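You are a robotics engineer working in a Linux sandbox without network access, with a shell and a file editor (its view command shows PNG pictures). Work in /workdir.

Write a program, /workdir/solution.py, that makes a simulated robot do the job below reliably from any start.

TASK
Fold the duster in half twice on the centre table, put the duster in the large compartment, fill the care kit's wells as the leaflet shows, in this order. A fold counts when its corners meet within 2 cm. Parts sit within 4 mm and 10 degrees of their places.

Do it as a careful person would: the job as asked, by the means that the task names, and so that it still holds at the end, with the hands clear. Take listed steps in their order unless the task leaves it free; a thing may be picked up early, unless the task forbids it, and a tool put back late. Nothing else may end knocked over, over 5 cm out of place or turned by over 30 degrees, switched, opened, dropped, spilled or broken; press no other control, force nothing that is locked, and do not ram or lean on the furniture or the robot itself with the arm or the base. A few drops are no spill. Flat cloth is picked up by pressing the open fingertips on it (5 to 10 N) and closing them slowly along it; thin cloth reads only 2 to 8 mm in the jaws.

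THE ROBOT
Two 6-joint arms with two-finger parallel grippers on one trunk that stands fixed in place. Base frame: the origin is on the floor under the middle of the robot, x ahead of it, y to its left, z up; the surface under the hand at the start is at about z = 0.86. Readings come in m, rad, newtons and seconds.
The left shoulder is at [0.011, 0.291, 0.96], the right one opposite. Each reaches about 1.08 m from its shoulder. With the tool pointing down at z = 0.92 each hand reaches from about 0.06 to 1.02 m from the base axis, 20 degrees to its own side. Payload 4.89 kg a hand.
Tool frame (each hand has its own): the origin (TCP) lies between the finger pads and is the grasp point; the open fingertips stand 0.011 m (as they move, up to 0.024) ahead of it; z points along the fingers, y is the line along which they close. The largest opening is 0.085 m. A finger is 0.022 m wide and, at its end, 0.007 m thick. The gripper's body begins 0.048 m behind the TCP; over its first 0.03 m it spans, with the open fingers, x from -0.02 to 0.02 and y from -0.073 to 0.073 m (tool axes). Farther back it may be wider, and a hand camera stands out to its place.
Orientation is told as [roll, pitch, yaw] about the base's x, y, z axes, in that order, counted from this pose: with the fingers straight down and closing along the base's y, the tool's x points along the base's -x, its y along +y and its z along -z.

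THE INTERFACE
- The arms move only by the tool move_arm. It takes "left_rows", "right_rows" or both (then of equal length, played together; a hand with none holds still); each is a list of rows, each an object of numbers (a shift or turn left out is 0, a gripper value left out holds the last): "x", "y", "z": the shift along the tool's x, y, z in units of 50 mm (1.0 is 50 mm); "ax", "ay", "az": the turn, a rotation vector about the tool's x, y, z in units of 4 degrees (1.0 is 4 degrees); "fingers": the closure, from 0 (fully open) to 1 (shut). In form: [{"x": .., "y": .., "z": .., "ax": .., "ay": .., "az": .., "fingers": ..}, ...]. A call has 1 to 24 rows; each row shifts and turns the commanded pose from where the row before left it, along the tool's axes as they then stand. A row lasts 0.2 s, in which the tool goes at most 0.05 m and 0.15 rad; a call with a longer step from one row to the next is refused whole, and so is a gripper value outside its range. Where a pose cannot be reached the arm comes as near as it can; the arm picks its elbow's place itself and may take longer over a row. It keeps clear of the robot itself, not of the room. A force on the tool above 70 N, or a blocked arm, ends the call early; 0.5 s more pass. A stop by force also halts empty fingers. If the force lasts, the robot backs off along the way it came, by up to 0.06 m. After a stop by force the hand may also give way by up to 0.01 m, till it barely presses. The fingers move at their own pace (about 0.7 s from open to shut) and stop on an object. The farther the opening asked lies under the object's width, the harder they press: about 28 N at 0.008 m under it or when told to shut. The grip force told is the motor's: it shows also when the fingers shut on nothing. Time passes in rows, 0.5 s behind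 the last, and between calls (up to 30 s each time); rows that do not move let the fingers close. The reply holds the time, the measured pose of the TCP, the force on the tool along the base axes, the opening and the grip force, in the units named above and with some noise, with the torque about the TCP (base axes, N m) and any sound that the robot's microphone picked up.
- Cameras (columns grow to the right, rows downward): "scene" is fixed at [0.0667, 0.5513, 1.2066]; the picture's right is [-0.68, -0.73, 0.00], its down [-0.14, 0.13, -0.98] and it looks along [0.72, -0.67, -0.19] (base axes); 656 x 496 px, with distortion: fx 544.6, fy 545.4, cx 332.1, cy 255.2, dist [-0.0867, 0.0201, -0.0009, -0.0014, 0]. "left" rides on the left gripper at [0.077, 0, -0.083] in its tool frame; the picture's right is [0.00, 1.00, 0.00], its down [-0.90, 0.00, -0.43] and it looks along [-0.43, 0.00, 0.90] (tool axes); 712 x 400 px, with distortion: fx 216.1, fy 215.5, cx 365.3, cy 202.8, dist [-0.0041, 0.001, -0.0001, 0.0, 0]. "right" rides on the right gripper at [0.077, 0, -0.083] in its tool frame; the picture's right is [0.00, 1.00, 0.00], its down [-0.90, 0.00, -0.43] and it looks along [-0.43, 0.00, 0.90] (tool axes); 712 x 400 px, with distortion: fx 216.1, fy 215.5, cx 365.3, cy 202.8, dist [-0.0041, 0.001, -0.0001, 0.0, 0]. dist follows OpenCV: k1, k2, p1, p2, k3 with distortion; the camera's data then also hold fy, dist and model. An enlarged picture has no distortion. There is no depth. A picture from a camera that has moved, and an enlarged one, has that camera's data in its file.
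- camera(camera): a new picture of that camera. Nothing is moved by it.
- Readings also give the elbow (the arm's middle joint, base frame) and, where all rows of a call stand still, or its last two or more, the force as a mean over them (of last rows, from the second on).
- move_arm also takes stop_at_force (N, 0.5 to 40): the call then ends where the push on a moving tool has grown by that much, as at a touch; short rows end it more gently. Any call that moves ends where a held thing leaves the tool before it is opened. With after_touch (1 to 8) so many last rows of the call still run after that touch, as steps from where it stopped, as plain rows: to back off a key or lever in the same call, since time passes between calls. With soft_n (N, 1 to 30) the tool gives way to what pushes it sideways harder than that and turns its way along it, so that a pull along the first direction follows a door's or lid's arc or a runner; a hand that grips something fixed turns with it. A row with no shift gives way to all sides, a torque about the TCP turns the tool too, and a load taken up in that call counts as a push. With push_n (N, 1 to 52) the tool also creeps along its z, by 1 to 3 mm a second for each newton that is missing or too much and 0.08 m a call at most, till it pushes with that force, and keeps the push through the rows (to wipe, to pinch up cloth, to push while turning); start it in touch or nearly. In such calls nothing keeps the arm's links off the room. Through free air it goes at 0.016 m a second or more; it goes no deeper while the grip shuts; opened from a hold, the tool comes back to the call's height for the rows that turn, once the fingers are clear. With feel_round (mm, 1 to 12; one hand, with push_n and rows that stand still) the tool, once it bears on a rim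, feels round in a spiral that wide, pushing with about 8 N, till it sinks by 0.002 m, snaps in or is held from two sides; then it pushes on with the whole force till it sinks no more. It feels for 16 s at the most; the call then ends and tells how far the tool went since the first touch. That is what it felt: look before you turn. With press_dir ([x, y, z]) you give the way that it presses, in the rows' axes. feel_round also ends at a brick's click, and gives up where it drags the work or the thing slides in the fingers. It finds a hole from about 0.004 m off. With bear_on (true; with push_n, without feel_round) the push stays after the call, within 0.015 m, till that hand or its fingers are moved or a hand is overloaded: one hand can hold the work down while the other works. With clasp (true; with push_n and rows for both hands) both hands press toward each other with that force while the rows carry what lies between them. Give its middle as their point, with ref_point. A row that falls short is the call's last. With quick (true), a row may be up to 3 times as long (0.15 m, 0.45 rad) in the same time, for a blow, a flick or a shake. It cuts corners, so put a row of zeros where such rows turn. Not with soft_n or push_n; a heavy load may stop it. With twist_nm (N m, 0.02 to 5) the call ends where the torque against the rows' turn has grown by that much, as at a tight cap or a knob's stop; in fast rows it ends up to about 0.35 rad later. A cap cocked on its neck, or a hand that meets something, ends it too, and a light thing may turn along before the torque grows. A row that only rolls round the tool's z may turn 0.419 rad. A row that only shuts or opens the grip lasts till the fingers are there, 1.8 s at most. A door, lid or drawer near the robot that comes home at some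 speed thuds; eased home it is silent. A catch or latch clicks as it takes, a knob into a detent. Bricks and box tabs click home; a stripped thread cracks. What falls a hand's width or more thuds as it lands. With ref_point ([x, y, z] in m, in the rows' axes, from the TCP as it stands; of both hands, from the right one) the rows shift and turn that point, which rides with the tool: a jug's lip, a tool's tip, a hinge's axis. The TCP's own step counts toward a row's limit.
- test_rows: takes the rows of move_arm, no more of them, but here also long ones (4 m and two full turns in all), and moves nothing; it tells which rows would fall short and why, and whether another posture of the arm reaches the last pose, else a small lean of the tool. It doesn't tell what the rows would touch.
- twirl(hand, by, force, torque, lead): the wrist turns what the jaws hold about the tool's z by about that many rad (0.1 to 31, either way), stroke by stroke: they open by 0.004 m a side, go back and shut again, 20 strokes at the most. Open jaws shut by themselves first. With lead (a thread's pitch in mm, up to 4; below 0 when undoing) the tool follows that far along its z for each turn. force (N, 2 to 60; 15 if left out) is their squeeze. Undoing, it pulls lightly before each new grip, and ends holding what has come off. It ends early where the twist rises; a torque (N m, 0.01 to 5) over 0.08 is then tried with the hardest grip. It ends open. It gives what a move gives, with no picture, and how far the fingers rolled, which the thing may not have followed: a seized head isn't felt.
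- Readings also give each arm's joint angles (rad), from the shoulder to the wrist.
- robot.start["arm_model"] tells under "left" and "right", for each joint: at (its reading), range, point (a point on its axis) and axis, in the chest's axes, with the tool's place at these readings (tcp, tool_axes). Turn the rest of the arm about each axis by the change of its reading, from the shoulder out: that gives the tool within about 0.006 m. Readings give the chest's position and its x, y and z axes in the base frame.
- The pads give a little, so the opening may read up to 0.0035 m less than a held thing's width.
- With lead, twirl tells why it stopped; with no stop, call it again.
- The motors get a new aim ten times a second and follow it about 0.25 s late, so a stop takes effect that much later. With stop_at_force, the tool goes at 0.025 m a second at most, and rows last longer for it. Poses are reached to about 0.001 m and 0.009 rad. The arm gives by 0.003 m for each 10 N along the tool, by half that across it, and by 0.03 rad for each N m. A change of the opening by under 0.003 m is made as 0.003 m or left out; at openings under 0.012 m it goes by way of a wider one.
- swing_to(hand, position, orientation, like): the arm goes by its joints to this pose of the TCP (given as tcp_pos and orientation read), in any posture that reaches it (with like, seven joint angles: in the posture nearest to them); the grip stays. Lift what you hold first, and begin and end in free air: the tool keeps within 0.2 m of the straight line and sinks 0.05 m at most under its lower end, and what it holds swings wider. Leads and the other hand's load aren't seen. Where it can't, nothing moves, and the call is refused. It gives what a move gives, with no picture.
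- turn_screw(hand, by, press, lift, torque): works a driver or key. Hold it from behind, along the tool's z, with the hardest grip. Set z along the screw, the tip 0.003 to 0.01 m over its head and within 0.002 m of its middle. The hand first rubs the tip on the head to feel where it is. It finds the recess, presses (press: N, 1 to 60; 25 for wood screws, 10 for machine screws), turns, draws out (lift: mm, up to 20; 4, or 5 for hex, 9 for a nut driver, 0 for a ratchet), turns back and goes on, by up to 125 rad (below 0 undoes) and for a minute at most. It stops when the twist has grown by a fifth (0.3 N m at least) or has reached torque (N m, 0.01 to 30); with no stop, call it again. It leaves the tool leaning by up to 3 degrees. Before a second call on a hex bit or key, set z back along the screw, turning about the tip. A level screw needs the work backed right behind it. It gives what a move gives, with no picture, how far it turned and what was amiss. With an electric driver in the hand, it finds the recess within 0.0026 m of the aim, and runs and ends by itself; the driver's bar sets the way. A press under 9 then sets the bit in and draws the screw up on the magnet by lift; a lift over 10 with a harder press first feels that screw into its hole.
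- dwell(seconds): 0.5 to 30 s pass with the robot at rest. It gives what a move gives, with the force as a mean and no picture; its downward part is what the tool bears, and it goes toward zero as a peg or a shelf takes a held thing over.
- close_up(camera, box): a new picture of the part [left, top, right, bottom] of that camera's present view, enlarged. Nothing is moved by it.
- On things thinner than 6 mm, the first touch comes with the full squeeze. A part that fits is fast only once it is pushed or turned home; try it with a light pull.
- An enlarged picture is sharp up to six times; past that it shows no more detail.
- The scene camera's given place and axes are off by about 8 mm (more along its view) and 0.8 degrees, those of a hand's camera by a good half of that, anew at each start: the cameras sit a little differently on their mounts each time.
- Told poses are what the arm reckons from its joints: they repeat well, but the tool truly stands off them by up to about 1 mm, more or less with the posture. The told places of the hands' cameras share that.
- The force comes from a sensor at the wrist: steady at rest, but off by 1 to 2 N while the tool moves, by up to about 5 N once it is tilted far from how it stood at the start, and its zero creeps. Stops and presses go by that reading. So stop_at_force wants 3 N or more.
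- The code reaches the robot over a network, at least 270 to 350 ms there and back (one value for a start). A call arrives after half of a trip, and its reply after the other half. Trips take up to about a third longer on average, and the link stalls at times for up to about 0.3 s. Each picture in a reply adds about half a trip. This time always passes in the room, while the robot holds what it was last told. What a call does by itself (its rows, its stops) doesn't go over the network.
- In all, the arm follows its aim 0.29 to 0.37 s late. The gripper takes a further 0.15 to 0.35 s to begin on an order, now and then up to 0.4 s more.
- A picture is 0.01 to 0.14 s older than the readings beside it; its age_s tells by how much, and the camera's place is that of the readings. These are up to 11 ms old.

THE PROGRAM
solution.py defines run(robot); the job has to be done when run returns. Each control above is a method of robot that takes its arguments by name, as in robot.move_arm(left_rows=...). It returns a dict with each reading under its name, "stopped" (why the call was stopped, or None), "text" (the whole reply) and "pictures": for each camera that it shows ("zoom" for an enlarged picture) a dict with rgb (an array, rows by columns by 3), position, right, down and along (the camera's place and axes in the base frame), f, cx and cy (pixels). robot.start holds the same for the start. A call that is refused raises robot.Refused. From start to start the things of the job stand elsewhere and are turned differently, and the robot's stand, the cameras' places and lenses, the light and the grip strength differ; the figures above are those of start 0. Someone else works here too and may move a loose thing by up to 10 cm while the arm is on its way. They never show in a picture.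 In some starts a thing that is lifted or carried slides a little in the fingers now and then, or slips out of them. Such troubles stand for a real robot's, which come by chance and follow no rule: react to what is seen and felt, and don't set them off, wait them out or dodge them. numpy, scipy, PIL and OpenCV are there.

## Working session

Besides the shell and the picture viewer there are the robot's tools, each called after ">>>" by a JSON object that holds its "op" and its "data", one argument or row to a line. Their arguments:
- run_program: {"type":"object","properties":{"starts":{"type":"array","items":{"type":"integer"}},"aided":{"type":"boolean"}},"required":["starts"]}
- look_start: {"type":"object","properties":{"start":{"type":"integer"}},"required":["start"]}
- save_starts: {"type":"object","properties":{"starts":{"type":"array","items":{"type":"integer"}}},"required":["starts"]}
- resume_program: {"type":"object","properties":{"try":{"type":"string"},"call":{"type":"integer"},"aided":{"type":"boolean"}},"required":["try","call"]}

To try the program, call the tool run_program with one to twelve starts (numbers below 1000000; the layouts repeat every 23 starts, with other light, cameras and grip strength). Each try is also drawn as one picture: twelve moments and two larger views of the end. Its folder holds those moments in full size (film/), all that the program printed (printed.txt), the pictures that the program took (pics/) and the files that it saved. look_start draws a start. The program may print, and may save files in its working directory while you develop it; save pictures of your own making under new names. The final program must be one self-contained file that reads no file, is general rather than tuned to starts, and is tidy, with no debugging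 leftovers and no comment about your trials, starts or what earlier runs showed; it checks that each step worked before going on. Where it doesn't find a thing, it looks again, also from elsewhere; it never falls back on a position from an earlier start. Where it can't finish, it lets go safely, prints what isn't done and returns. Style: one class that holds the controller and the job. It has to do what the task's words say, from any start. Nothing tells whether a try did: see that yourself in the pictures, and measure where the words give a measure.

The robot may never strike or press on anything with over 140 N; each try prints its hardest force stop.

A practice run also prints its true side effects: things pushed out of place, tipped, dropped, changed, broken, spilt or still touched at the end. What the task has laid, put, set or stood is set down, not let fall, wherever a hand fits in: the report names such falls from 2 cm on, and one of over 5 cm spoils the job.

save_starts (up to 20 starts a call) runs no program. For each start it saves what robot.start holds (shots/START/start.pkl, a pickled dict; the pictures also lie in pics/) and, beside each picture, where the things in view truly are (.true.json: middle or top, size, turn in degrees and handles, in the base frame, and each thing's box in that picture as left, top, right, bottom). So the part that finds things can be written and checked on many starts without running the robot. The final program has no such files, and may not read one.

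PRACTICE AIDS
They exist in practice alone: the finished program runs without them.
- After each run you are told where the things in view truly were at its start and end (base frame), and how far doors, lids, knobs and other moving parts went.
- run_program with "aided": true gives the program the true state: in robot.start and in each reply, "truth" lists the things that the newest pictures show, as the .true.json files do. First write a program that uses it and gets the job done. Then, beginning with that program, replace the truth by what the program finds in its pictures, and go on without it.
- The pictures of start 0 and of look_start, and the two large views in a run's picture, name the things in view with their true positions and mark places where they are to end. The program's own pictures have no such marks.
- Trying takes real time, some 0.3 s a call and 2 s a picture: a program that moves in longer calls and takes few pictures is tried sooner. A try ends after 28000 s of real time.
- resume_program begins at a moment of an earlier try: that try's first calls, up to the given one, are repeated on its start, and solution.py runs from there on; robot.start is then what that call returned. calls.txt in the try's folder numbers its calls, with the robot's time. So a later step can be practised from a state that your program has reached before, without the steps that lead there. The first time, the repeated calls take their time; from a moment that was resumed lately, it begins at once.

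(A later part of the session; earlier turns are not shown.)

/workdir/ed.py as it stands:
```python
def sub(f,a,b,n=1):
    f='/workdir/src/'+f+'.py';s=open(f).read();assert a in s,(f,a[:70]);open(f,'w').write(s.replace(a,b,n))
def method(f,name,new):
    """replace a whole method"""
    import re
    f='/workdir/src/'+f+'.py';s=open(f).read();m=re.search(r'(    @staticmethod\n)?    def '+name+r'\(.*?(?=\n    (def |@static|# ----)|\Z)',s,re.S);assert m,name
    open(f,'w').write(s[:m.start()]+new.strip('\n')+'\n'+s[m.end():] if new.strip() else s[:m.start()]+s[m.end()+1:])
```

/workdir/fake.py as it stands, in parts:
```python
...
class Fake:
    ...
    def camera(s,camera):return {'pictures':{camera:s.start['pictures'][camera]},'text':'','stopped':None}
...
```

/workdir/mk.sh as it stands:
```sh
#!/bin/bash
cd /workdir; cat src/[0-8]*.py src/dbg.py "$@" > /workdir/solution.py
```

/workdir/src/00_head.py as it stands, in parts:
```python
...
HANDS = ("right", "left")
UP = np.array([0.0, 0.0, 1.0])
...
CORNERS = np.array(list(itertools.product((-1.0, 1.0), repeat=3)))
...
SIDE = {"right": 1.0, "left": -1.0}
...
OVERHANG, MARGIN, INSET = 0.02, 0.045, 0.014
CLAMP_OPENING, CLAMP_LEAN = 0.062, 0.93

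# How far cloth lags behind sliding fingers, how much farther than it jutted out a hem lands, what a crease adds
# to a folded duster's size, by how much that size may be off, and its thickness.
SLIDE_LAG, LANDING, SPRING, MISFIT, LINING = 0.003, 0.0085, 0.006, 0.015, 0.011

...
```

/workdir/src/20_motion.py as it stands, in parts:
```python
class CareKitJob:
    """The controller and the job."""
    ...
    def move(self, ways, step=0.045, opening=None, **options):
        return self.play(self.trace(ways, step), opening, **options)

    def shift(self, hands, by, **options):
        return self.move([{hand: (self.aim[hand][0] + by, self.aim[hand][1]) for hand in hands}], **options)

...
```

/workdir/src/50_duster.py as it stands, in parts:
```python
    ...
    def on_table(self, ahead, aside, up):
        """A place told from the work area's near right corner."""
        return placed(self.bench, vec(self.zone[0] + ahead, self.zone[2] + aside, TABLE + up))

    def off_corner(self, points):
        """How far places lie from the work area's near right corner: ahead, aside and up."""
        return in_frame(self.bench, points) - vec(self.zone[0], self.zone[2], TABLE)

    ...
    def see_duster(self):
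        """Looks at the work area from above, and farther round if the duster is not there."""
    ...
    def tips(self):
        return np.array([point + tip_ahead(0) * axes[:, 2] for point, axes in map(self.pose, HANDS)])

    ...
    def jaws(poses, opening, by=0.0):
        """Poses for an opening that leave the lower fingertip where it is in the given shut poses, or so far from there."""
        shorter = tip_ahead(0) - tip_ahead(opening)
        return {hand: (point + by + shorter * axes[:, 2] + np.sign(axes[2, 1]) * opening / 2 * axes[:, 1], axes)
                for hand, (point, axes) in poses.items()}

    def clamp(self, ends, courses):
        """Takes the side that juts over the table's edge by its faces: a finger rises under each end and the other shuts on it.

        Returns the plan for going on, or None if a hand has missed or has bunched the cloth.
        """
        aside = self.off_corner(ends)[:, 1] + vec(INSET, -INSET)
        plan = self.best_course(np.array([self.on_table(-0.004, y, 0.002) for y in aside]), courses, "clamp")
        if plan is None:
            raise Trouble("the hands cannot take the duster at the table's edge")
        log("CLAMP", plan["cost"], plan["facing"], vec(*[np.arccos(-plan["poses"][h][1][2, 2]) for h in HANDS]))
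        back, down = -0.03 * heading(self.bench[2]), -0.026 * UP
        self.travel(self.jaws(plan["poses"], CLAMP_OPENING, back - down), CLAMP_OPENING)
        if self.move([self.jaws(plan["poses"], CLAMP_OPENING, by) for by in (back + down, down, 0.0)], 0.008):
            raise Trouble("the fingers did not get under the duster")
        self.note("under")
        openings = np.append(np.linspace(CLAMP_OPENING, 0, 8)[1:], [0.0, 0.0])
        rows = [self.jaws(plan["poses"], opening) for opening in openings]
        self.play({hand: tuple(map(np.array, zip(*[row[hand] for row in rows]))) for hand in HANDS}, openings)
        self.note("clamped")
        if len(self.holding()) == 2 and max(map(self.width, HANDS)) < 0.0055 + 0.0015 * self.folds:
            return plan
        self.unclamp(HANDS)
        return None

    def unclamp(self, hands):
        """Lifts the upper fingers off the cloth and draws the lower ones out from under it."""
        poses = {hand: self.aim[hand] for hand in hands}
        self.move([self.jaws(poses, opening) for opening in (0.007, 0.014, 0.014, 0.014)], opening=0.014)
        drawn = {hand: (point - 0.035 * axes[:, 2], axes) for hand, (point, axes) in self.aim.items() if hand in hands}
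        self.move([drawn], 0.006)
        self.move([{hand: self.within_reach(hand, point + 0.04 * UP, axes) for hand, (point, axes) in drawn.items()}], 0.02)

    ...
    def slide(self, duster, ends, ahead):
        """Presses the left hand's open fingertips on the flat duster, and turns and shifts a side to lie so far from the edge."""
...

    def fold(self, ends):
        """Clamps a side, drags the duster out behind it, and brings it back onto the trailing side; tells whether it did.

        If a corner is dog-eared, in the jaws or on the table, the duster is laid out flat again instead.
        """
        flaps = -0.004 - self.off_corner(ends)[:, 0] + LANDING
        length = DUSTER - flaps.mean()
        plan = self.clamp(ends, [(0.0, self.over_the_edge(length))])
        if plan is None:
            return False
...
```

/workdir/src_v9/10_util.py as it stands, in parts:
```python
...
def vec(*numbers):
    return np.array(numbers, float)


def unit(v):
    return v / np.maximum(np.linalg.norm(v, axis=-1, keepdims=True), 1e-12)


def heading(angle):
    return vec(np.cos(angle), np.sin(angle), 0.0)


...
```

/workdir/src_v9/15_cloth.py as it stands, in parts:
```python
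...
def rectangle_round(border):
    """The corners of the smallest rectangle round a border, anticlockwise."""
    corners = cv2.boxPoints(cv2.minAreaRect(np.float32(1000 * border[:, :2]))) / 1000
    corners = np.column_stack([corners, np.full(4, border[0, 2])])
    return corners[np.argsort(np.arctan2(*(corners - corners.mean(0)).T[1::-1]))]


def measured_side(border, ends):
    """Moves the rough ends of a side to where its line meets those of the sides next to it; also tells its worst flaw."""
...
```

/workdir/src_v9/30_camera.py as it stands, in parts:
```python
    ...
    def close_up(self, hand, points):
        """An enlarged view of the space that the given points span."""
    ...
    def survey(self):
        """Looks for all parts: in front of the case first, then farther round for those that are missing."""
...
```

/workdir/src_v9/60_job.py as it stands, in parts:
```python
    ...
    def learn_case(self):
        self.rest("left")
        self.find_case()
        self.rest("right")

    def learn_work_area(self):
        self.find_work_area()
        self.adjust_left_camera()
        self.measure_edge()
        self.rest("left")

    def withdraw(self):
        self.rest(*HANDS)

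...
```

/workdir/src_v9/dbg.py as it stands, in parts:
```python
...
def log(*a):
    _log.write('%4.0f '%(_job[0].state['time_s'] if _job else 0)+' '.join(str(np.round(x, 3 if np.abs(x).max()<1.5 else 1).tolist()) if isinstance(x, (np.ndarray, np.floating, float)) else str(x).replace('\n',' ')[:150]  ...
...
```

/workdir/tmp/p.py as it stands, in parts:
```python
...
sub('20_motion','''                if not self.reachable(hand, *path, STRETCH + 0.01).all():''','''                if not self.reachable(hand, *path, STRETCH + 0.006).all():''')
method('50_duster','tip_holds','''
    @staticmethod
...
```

```bash
cd /workdir && cp -r src src_v10 && cat > tmp/a.py <<'EOF'
from ed import sub
sub('50_duster','''        back, down = -0.03 * heading(self.bench[2]), -0.026 * UP
''','''        jut = max(OVERHANG, -self.off_corner(ends)[:, 0].mean())
        back, down = -(jut + 0.01) * heading(self.bench[2]), -(jut + 0.006) * UP
''')
sub('50_duster','''    def fold(self, ends):
''','''    def smooth(self, duster, ends):
        """Turns a dog-ear back: one hand holds the jutting hem, the other runs its nearly shut jaws along it and off the corner."""
        worse = np.argmax([np.linalg.norm(duster["border"] - end, axis=1).min() for end in ends])
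        hand, stroke = HANDS[worse], STROKE * heading(self.bench[2] - SIDE[HANDS[worse]] * np.pi / 2)
        self.slide(duster, ends, -DEEP_OVERHANG - SLIDE_LAG)
        self.note("SLID")
        length = np.linalg.norm(ends[1] - ends[0])
        places = np.array([self.on_table(-DEEP_OVERHANG, MARGIN + aside, 0) for aside in (0.045, length - 0.045)])
        last = np.array([self.on_table(-0.004, y, 0.002) for y in self.off_corner(places)[:, 1] + vec(INSET, -INSET)])
        last[worse] += stroke
        if self.clamp(places, [(0.0, lambda span: [(last, CLAMP_LEAN)])]):
            poses = {other: self.aim[other] for other in HANDS}
            for opening in (0.014, SLIT):
                self.move([self.jaws({hand: poses[hand]}, opening)] * 2, opening=opening)
            self.note("slit")
            self.shift([hand], stroke, step=0.005)
            self.note("stroked")
            self.aim[hand] = poses[hand][0] + stroke, poses[hand][1]
            self.unclamp(HANDS)
            self.note("SMOOTHED")

    def fold(self, ends):
''')
sub('00_head','''CLAMP_OPENING, CLAMP_LEAN = 0.062, 0.93
''','''CLAMP_OPENING, CLAMP_LEAN = 0.062, 0.93

# To be smoothed, a hem juts out farther, and jaws that leave a slit run so far along it.
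DEEP_OVERHANG, SLIT, STROKE = 0.032, 0.003, 0.075
''')
EOF
PYTHONPATH=.:$PYTHONPATH python3 tmp/a.py; cat > e20.py <<'EOF'
def near_side(s,d):
    box=rectangle_round(d['border']);sides=np.stack([box,np.roll(box,1,0)],1);left=heading(s.bench[2]+np.pi/2)
    ends,flaw=measured_side(d['border'],max(sides,key=lambda e:unit(e[1]-e[0])@left))
    log('NEAR',flaw*1000,vec(*[np.linalg.norm(d['border']-e,axis=1).min() for e in ends])*1000,s.side_err(ends));return ends,flaw
def snap(s,tag):
    for h in HANDS:
        tip=s.tips()[HANDS.index(h)];s.close_up(h,tip+vec(.07,.07,.03)*CORNERS)
@guarded
def run(robot):
    s=CareKitJob(robot);LIMIT[0]=700
    _c=s.call;s._seen={}
    def call(control,**k):
        r=_c(control,**k)
        for t in r.get('truth') or []:s._seen[t['name']]=t
        return r
    s.call=call
    note=s.note
    def n2(tag):
        if tag in('slit','stroked'):snap(s,tag)
        note(tag)
    s.note=n2
    s.withdraw();s.learn_case();s.learn_work_area();s.survey()
    for k in range(3):
        d=s.see_duster();s.note('SEEN 0');ends,flaw=near_side(s,d)
        if flaw<.006:break
        s.smooth(d,ends)
        d=s.see_duster();ends,flaw=near_side(s,d);s.slide(d,ends,.025)
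    d=s.see_duster();s.note('END');near_side(s,d)
EOF
./mk.sh e20.py
```

```text
(no output)
```

>>> {"op": "resume_program", "data": {
  "try": "037_start119",
  "call": 242,
  "aided": true
}}

```text
start 119: the program ran to its end; ended at 669 s after 3 calls; force stops 0; side effects: none; picture: runs/038_start119/film.png
truly, at the start (base frame, m): duster middle [0.703, 0.336, 0.882], its own corners [[0.735, 0.224, 0.861], [0.737, 0.336, 0.861], [0.687, 0.45, 0.861], [0.682, 0.276, 0.877]], 18% lying open; centre table top [1.015, 0.2, 0.86], turned 90.0 degrees; large compartment top [0.779, -0.061, 0.875], turned -90.0 degrees; polish bottle middle [0.618, -0.189, 0.92], turned 168.0 degrees; fret oil bottle middle [0.642, 0.043, 0.911], turned -139.0 degrees; dusting brush middle [0.633, -0.039, 0.906], turned -90.0 degrees; guitar slide middle [0.633, -0.093, 0.899], turned -90.0 degrees; bridge pin tube middle [0.584, -0.041, 0.885], turned -100.0 degrees; lube stick middle [0.586, -0.137, 0.883], turned -4.0 degrees; pick tin middle [0.603, -0.332, 0.887], turned -68.0 degrees; wax pot middle [0.643, -0.138, 0.888], turned -98.0 degrees
truly, at the end (base frame, m): duster middle [0.733, 0.294, 0.862], its own corners [[0.884, 0.15, 0.861], [0.612, 0.162, 0.873], [0.595, 0.439, 0.875], [0.88, 0.443, 0.862]], 99% lying open; centre table top [1.015, 0.2, 0.86], turned 90.0 degrees; large compartment top [0.779, -0.061, 0.875], turned -90.0 degrees; polish bottle middle [0.618, -0.189, 0.92], turned 168.0 degrees; fret oil bottle middle [0.642, -0.266, 0.911], turned -159.0 degrees; dusting brush middle [0.633, -0.039, 0.906], turned -90.0 degrees; guitar slide middle [0.633, -0.093, 0.899], turned -90.0 degrees; bridge pin tube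 middle [0.584, -0.041, 0.885], turned -100.0 degrees; lube stick middle [0.586, -0.137, 0.883], turned -4.0 degrees; pick tin middle [0.603, -0.332, 0.887], turned -68.0 degrees; wax pot middle [0.643, -0.138, 0.888], turned -99.0 degrees; care kit case middle [0.779, -0.12, 0.883], turned -90.0 degrees; packing work board middle [0.745, -0.12, 0.865], turned -90.0 degrees
truly, parts that move: gummed tape dispenser lever turns from 0 (shut) to 40 (open) degrees: -0 at the start, -0 to -0 on the way, -0 at the end; guitar b tuning peg turns from -360 (shut) to 360 (open) degrees: 0 at the start, 0 to 0 on the way, 0 at the end; guitar high e tuning peg turns from -360 (shut) to 360 (open) degrees: 0 at the start, 0 to 0 on the way, 0 at the end; guitar high e string slides from 0 (shut) to 4 (open) mm: -0 at the start, -0 to -0 on the way, -0 at the end
```

```bash
cd /workdir; cat runs/038_start119/log.txt | cut -c1-200; grep -n "def find_case" -A42 src/30_camera.py
```

```text
s.learn_case();s.learn_work_area();s.survey()
                 ~~~~~~~~~~~~^^
  File "solution.py", line 2138, in learn_case
    self.find_case()
    ~~~~~~~~~~~~~~^^
  File "solution.py", line 851, in find_case
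    wide = self.look_for_case()
  File "solution.py", line 839, in look_for_case
    wide = self.look("right", at_height(place, TABLE), 0.45, vec(0.25, 0.4 if last else 0.5, 0))
  File "solution.py", line 721, in look
    return self.close_up(hand, target + extent * CORNERS)
           ~~~~~~~~~~~~~^^^^^^^^^^^^^^^^^^^^^^^^^^^^^^^^^
  File "solution.py", line 694, in close_up
    lens = self.robot.start["pictures"][hand]
           ~~~~~~~~~~~~~~~~~~~~~~~~~~~~^^^^^^
KeyError: 'right'
194:    def find_case(self):
195-        """Finds the case and its board, and with its wells finds how the right hand's camera is mounted."""
196-        self.fixtures["unseen"] = [UNSEEN]
197-        wide = self.look_for_case()
198-        views = [self.look("right", self.plate_middle(), distance, vec(0.11, 0.07, 0),
199-                           turn(vec(roll, pitch, 0)) @ turn(yaw * UP) @ TOOL_DOWN)
200-                 for yaw, pitch, roll, distance in ((1.4, 0, 0.3, 0.25), (0.6, 0.35, -0.25, 0.33), (0, -0.35, 0, 0.23),
201-                                                    (-1.4, 0, -0.3, 0.25), (0, 0.15, 0, 0.23))]
202-        self.set_case(self.fit_mount("right", views + [wide], 0.1))
203-        self.balance(self.developed(wide))
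204-        self.find_board(self.developed(wide))
205-
206-    def support(self, points, margin=0.0):
207-        """The height of the surface under points."""
208-        local = in_frame(self.case, points)
209-        return np.select([inside(local, PLATE_AREA), inside(local, CASE_AREA),
210-                          inside(in_frame(self.bench, points), self.board, margin)],
211-                         [PLATE, CASE_FLOOR + self.lining, BOARD], TABLE)
212-
213-    # ---- finding the parts ----
214-
215-    @staticmethod
216-    def length(name):
217-        return PARTS[name]["shape"][-1][2]
218-
219-    def middle(self, name):
220-        return self.parts[name]["foot"] + self.parts[name]["axis"] * self.length(name) / 2
221-
222-    def unhidden(self, view, name=None):
223-        """The mask of the pixels that neither the fingers nor the other parts cover, nor, for a black part, the case's walls."""
224-        mask = view["free"].copy()
225-        if name and PARTS[name]["shape"][0][3] == "black":
226-            near, far, right, left = CASE_AREA
227-            for wall in ((near, near, right, left), (far, far, right, left), (near, far, right, right), (near, far, left, left),
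228-                         (near, far, PLATE_AREA[3], COMPARTMENT_AREA[2])):
229-                centre, axes, half = box_on(self.case, widened(wall, 0.002), BOARD, RIM)
230-                self.blank(mask, view, centre + (half * CORNERS) @ axes.T)
231-        if self.grip:
232-            self.blank(mask, view, view["tool"][0] + self.load["right"][:-8, :3] @ view["tool"][1].T)
233-        distances = {other: np.linalg.norm(self.middle(other) - view["position"]) for other in self.parts}
234-        for other, part in self.parts.items():
235-            if other != name and part["mark"] > 0 and distances[other] < distances.get(name, 9) + 0.01:
236-                for radius, low, high, _ in PARTS[other]["shape"]:
```

```bash
cd /workdir && python3 - <<'EOF'
s=open('e20.py').read()
s=s.replace("    s=CareKitJob(robot);LIMIT[0]=700\n","""    class R:
        start={**robot.start,'pictures':{h:robot.camera(camera=h)['pictures'][h] for h in HANDS}}
        def __getattr__(self,k):return getattr(robot,k)
    s=CareKitJob(R());LIMIT[0]=700
""")
open('e20.py','w').write(s)
EOF
./mk.sh e20.py
```

```text
(no output)
```

>>> {"op": "resume_program", "data": {
  "try": "037_start119",
  "call": 242,
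  "aided": true
}}

```text
start 119: the program ran to its end; ended at 931 s after 138 calls; force stops 0; side effects: none; picture: runs/039_start119/film.png
truly, at the start (base frame, m): duster middle [0.703, 0.336, 0.882], its own corners [[0.735, 0.224, 0.861], [0.737, 0.336, 0.861], [0.687, 0.45, 0.861], [0.682, 0.276, 0.877]], 18% lying open; centre table top [1.015, 0.2, 0.86], turned 90.0 degrees; large compartment top [0.779, -0.061, 0.875], turned -90.0 degrees; polish bottle middle [0.618, -0.189, 0.92], turned 168.0 degrees; fret oil bottle middle [0.642, 0.043, 0.911], turned -139.0 degrees; dusting brush middle [0.633, -0.039, 0.906], turned -90.0 degrees; guitar slide middle [0.633, -0.093, 0.899], turned -90.0 degrees; bridge pin tube middle [0.584, -0.041, 0.885], turned -100.0 degrees; lube stick middle [0.586, -0.137, 0.883], turned -4.0 degrees; pick tin middle [0.603, -0.332, 0.887], turned -68.0 degrees; wax pot middle [0.643, -0.138, 0.888], turned -98.0 degrees
truly, at the end (base frame, m): duster middle [0.683, 0.295, 0.864], its own corners [[0.834, 0.159, 0.861], [0.563, 0.152, 0.874], [0.545, 0.434, 0.873], [0.804, 0.451, 0.862]], 88% lying open; centre table top [1.015, 0.2, 0.86], turned 90.0 degrees; large compartment top [0.779, -0.061, 0.875], turned -90.0 degrees; polish bottle middle [0.618, -0.189, 0.92], turned 168.0 degrees; fret oil bottle middle [0.642, -0.266, 0.911], turned -159.0 degrees; dusting brush middle [0.633, -0.039, 0.906], turned -90.0 degrees; guitar slide middle [0.633, -0.093, 0.899], turned -90.0 degrees; bridge pin tube middle [0.584, -0.041, 0.885], turned -100.0 degrees; lube stick middle [0.586, -0.137, 0.883], turned -4.0 degrees; pick tin middle [0.603, -0.332, 0.887], turned -68.0 degrees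; wax pot middle [0.643, -0.138, 0.888], turned -99.0 degrees
```

```bash
cd /workdir; grep -v "spot\|^ *[0-9]* \(found\|survey\|fit\|travel\)" runs/039_start119/log.txt | tail -45 | sed 's/, /,/g' | cut -c1-165
```

```text
 743 search pick tin 3 [0.0,0.909] err [0.7,-1.5,-1.4] tilt 0/9
 743 search brush 3 [0.0,0.604] err [0.7,0.6,-4.3] tilt 0/0
 743 search fret oil 3 [0.0,0.782] err [0.7,0.8,0.9] tilt 0/0
 743 search slide 3 [0.0,0.585] err [0.5,0.8,0.4] tilt 0/1
 743 search lube stick 3 [0.0,0.655] err [0.1,-0.2,2.0] tilt 0/3
 743 search wax pot 3 [0.0,0.819] err [-0.3,1.4,-0.1] tilt 0/0
 758 SEEN 0 0.99 (332,46,1) (60,61,13) (46,338,15) (331,339,2) | tips (-107,-459,286) (154,200,377) w [85.1,84.7] 0/0
 758 NEAR 18.4 [18.4,7.1] true-seen [[[22,20,13]],[[12,-1,15]]]
 758 SLIDE 0 -0.014 [-70.6,2.8]
 768 SLID 0.95 (263,47,1) (-14,67,0) (-20,342,-16) (264,341,2) | tips (-107,-459,286) (34,194,26) w [85.1,84.7] 0/0
 768 CLAMP 0.089 (-1,1) [0.93,0.79]
 777 under 0.94 (264,47,1) (4,67,23) (-22,335,-6) (264,341,2) | tips (20,104,22) (22,286,20) w [61.9,61.9] 0/0
 780 clamped 0.93 (263,50,1) (1,64,13) (-30,331,-10) (256,345,2) | tips (-2,104,2) (-3,283,4) w [2.1,3.2] 23/6
 783 slit 0.93 (263,50,1) (0,63,14) (-30,331,-10) (256,345,2) | tips (-2,104,2) (-3,283,4) w [2.8,3.2] 0/6
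 788 stroked 0.93 (263,51,1) (-26,57,-2) (-29,330,-12) (255,345,2) | tips (-2,29,2) (-3,283,4) w [2.4,3.2] 0/6
 794 SMOOTHED 0.93 (263,51,1) (-26,58,-5) (-20,338,-27) (256,345,2) | tips (-26,29,68) (-23,281,72) w [14.3,14.3] 0/0
 800 NEAR 8.6 [3.4,8.3] true-seen [[[-12,14,-5]],[[-5,-2,-27]]]
 800 SLIDE 0 -0.008 [40.1,0.4]
 814 SEEN 0 0.9 (281,52,1) (5,54,16) (-4,335,13) (255,346,2) | tips (-107,-459,288) (154,200,377) w [85.1,85.1] 0/0
 814 NEAR 6.4 [6.4,3.5] true-seen [[[6,11,16]],[[7,-2,13]]]
 814 SLIDE 0 -0.033 [-29.2,-1.0]
 824 SLID 0.94 (267,49,1) (-25,57,2) (-19,340,-17) (257,345,2) | tips (-106,-459,288) (33,192,26) w [85.1,85.1] 0/0
 824 CLAMP 0.089 (-1,1) [0.93,0.79]
 834 under 0.94 (267,49,1) (-15,51,17) (-24,334,-4) (257,345,2) | tips (20,103,24) (23,282,20) w [62.3,62.3] 0/0
 836 clamped 0.94 (266,53,1) (-10,54,24) (-30,329,-11) (255,347,2) | tips (-3,103,2) (-2,280,4) w [2.1,3.2] 24/6
 841 slit 0.94 (266,53,1) (-16,52,18) (-30,329,-11) (255,347,2) | tips (-2,104,4) (-2,280,4) w [3.5,3.2] 0/7
 846 stroked 0.93 (265,53,1) (-27,56,-3) (-30,329,-11) (255,347,2) | tips (-3,29,3) (-2,280,4) w [3.5,3.2] 0/7
 852 SMOOTHED 0.93 (265,53,1) (-26,57,-5) (-20,338,-27) (255,347,2) | tips (-26,29,69) (-22,278,72) w [13.6,14.0] 0/0
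 858 NEAR 8.8 [3.1,8.8] true-seen [[[-12,13,-5]],[[-5,-4,-27]]]
 858 SLIDE 0 -0.002 [39.9,0.9]
 872 SEEN 0 0.89 (280,54,1) (5,54,15) (-5,336,12) (255,347,2) | tips (-108,-460,286) (153,199,378) w [85.1,85.1] 0/0
 872 NEAR 6.2 [6.2,2.1] true-seen [[[5,10,15]],[[6,-2,12]]]
 872 SLIDE 0 -0.035 [-29.3,-2.1]
 881 SLID 0.94 (269,50,1) (-24,55,4) (-18,340,-18) (256,347,2) | tips (-108,-460,286) (35,192,26) w [85.1,85.1] 0/0
 881 CLAMP 0.089 (-1,1) [0.93,0.79]
 892 under 0.95 (269,50,1) (-17,50,16) (-24,334,-4) (256,347,2) | tips (21,104,25) (21,282,20) w [62.3,62.3] 0/0
 895 clamped 0.95 (267,52,1) (-18,50,17) (-29,329,-12) (256,347,2) | tips (-4,104,2) (-4,280,4) w [2.1,3.5] 23/5
 899 STOP stopped in row 2 (right hand): the held thing left the tool; the commanded pose is now the measured one [] [(0.588,-0.89),(0.203,1.67)]
 899 slit 0.95 (267,52,1) (-17,50,17) (-30,329,-12) (255,348,2) | tips (-3,104,3) (-4,280,5) w [2.8,3.2] 0/5
 904 stroked 0.95 (266,53,1) (-27,54,-1) (-30,329,-12) (255,348,2) | tips (-2,29,3) (-4,280,4) w [2.8,3.5] 0/5
 910 SMOOTHED 0.94 (266,53,1) (-27,56,-3) (-20,338,-27) (255,348,2) | tips (-26,29,69) (-24,278,73) w [13.6,14.3] 0/0
 916 NEAR 9.6 [2.9,9.6] true-seen [[[-10,12,-3]],[[-4,-3,-27]]]
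 916 SLIDE 0 0.004 [41.5,1.1]
 930 END 0.88 (282,55,1) (11,51,14) (-4,334,13) (255,348,2) | tips (-106,-459,287) (154,201,376) w [85.1,85.1] 0/0
 930 NEAR 12.1 [5.4,1.7] true-seen [[[4,10,14]],[[5,-1,13]]]
```

```bash
cd /workdir && ls && cp final_v2.py solution.py && wc -l solution.py && diff -r src src_v10
```

```text
base.py
cl.py
cq.py
cv.py
ds.py
e1.py
e10.py
e11.py
e12.py
e13.py
e14.py
e15.py
e16.py
e17.py
e18.py
e19.py
e2.py
e20.py
e3.py
e4.py
e5.py
e6.py
e7.py
e8.py
e9.py
ed.py
f1.py
fake.py
fd.py
fin.py
final_v1.py
final_v2.py
fs.py
gp.py
lens.py
lg.py
mk.sh
mont.py
pc.py
pics
pl.py
pm.py
pm2.py
pm3.py
pm4.py
ps.py
rp.py
rs.py
runs
shots
solution.py
sq.py
src
src_v1
src_v10
src_v2
src_v3
src_v4
src_v5
src_v6
src_v7
src_v8
src_v9
start0
state.py
sv.py
t1.py
t10.py
t11.py
t12.py
t13.py
t14.py
t15.py
t16.py
t17.py
t18.py
t19.py
t2.py
t20.py
t21.py
t22.py
t23.py
t24.py
t25.py
t26.py
t27.py
t28.py
t29.py
t3.py
t30.py
t31.py
t32.py
t33.py
t34.py
t35.py
t36.py
t4.py
t5.py
t6.py
t7.py
t8.py
t9.py
tmp
tr.py
v
w1.py
w2.py
w2h.py
w3.py
w4.py
x16.py
2110 solution.py
diff -r src/00_head.py src_v10/00_head.py
63,65d62
< # To be smoothed, a hem juts out farther, and jaws that leave a slit run so far along it.
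< DEEP_OVERHANG, SLIT, STROKE = 0.032, 0.003, 0.075
< 
diff -r src/50_duster.py src_v10/50_duster.py
361,362c361
<         jut = max(OVERHANG, -self.off_corner(ends)[:, 0].mean())
<         back, down = -(jut + 0.01) * heading(self.bench[2]), -(jut + 0.006) * UP
---
>         back, down = -0.03 * heading(self.bench[2]), -0.026 * UP
493,513d491
< 
<     def smooth(self, duster, ends):
<         """Turns a dog-ear back: one hand holds the jutting hem, the other runs its nearly shut jaws along it and off the corner."""
<         worse = np.argmax([np.linalg.norm(duster["border"] - end, axis=1).min() for end in ends])
<         hand, stroke = HANDS[worse], STROKE * heading(self.bench[2] - SIDE[HANDS[worse]] * np.pi / 2)
<         self.slide(duster, ends, -DEEP_OVERHANG - SLIDE_LAG)
<         self.note("SLID")
<         length = np.linalg.norm(ends[1] - ends[0])
<         places = np.array([self.on_table(-DEEP_OVERHANG, MARGIN + aside, 0) for aside in (0.045, length - 0.045)])
<         last = np.array([self.on_table(-0.004, y, 0.002) for y in self.off_corner(places)[:, 1] + vec(INSET, -INSET)])
<         last[worse] += stroke
<         if self.clamp(places, [(0.0, lambda span: [(last, CLAMP_LEAN)])]):
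<             poses = {other: self.aim[other] for other in HANDS}
<             for opening in (0.014, SLIT):
<                 self.move([self.jaws({hand: poses[hand]}, opening)] * 2, opening=opening)
<             self.note("slit")
<             self.shift([hand], stroke, step=0.005)
<             self.note("stroked")
<             self.aim[hand] = poses[hand][0] + stroke, poses[hand][1]
<             self.unclamp(HANDS)
<             self.note("SMOOTHED")
```

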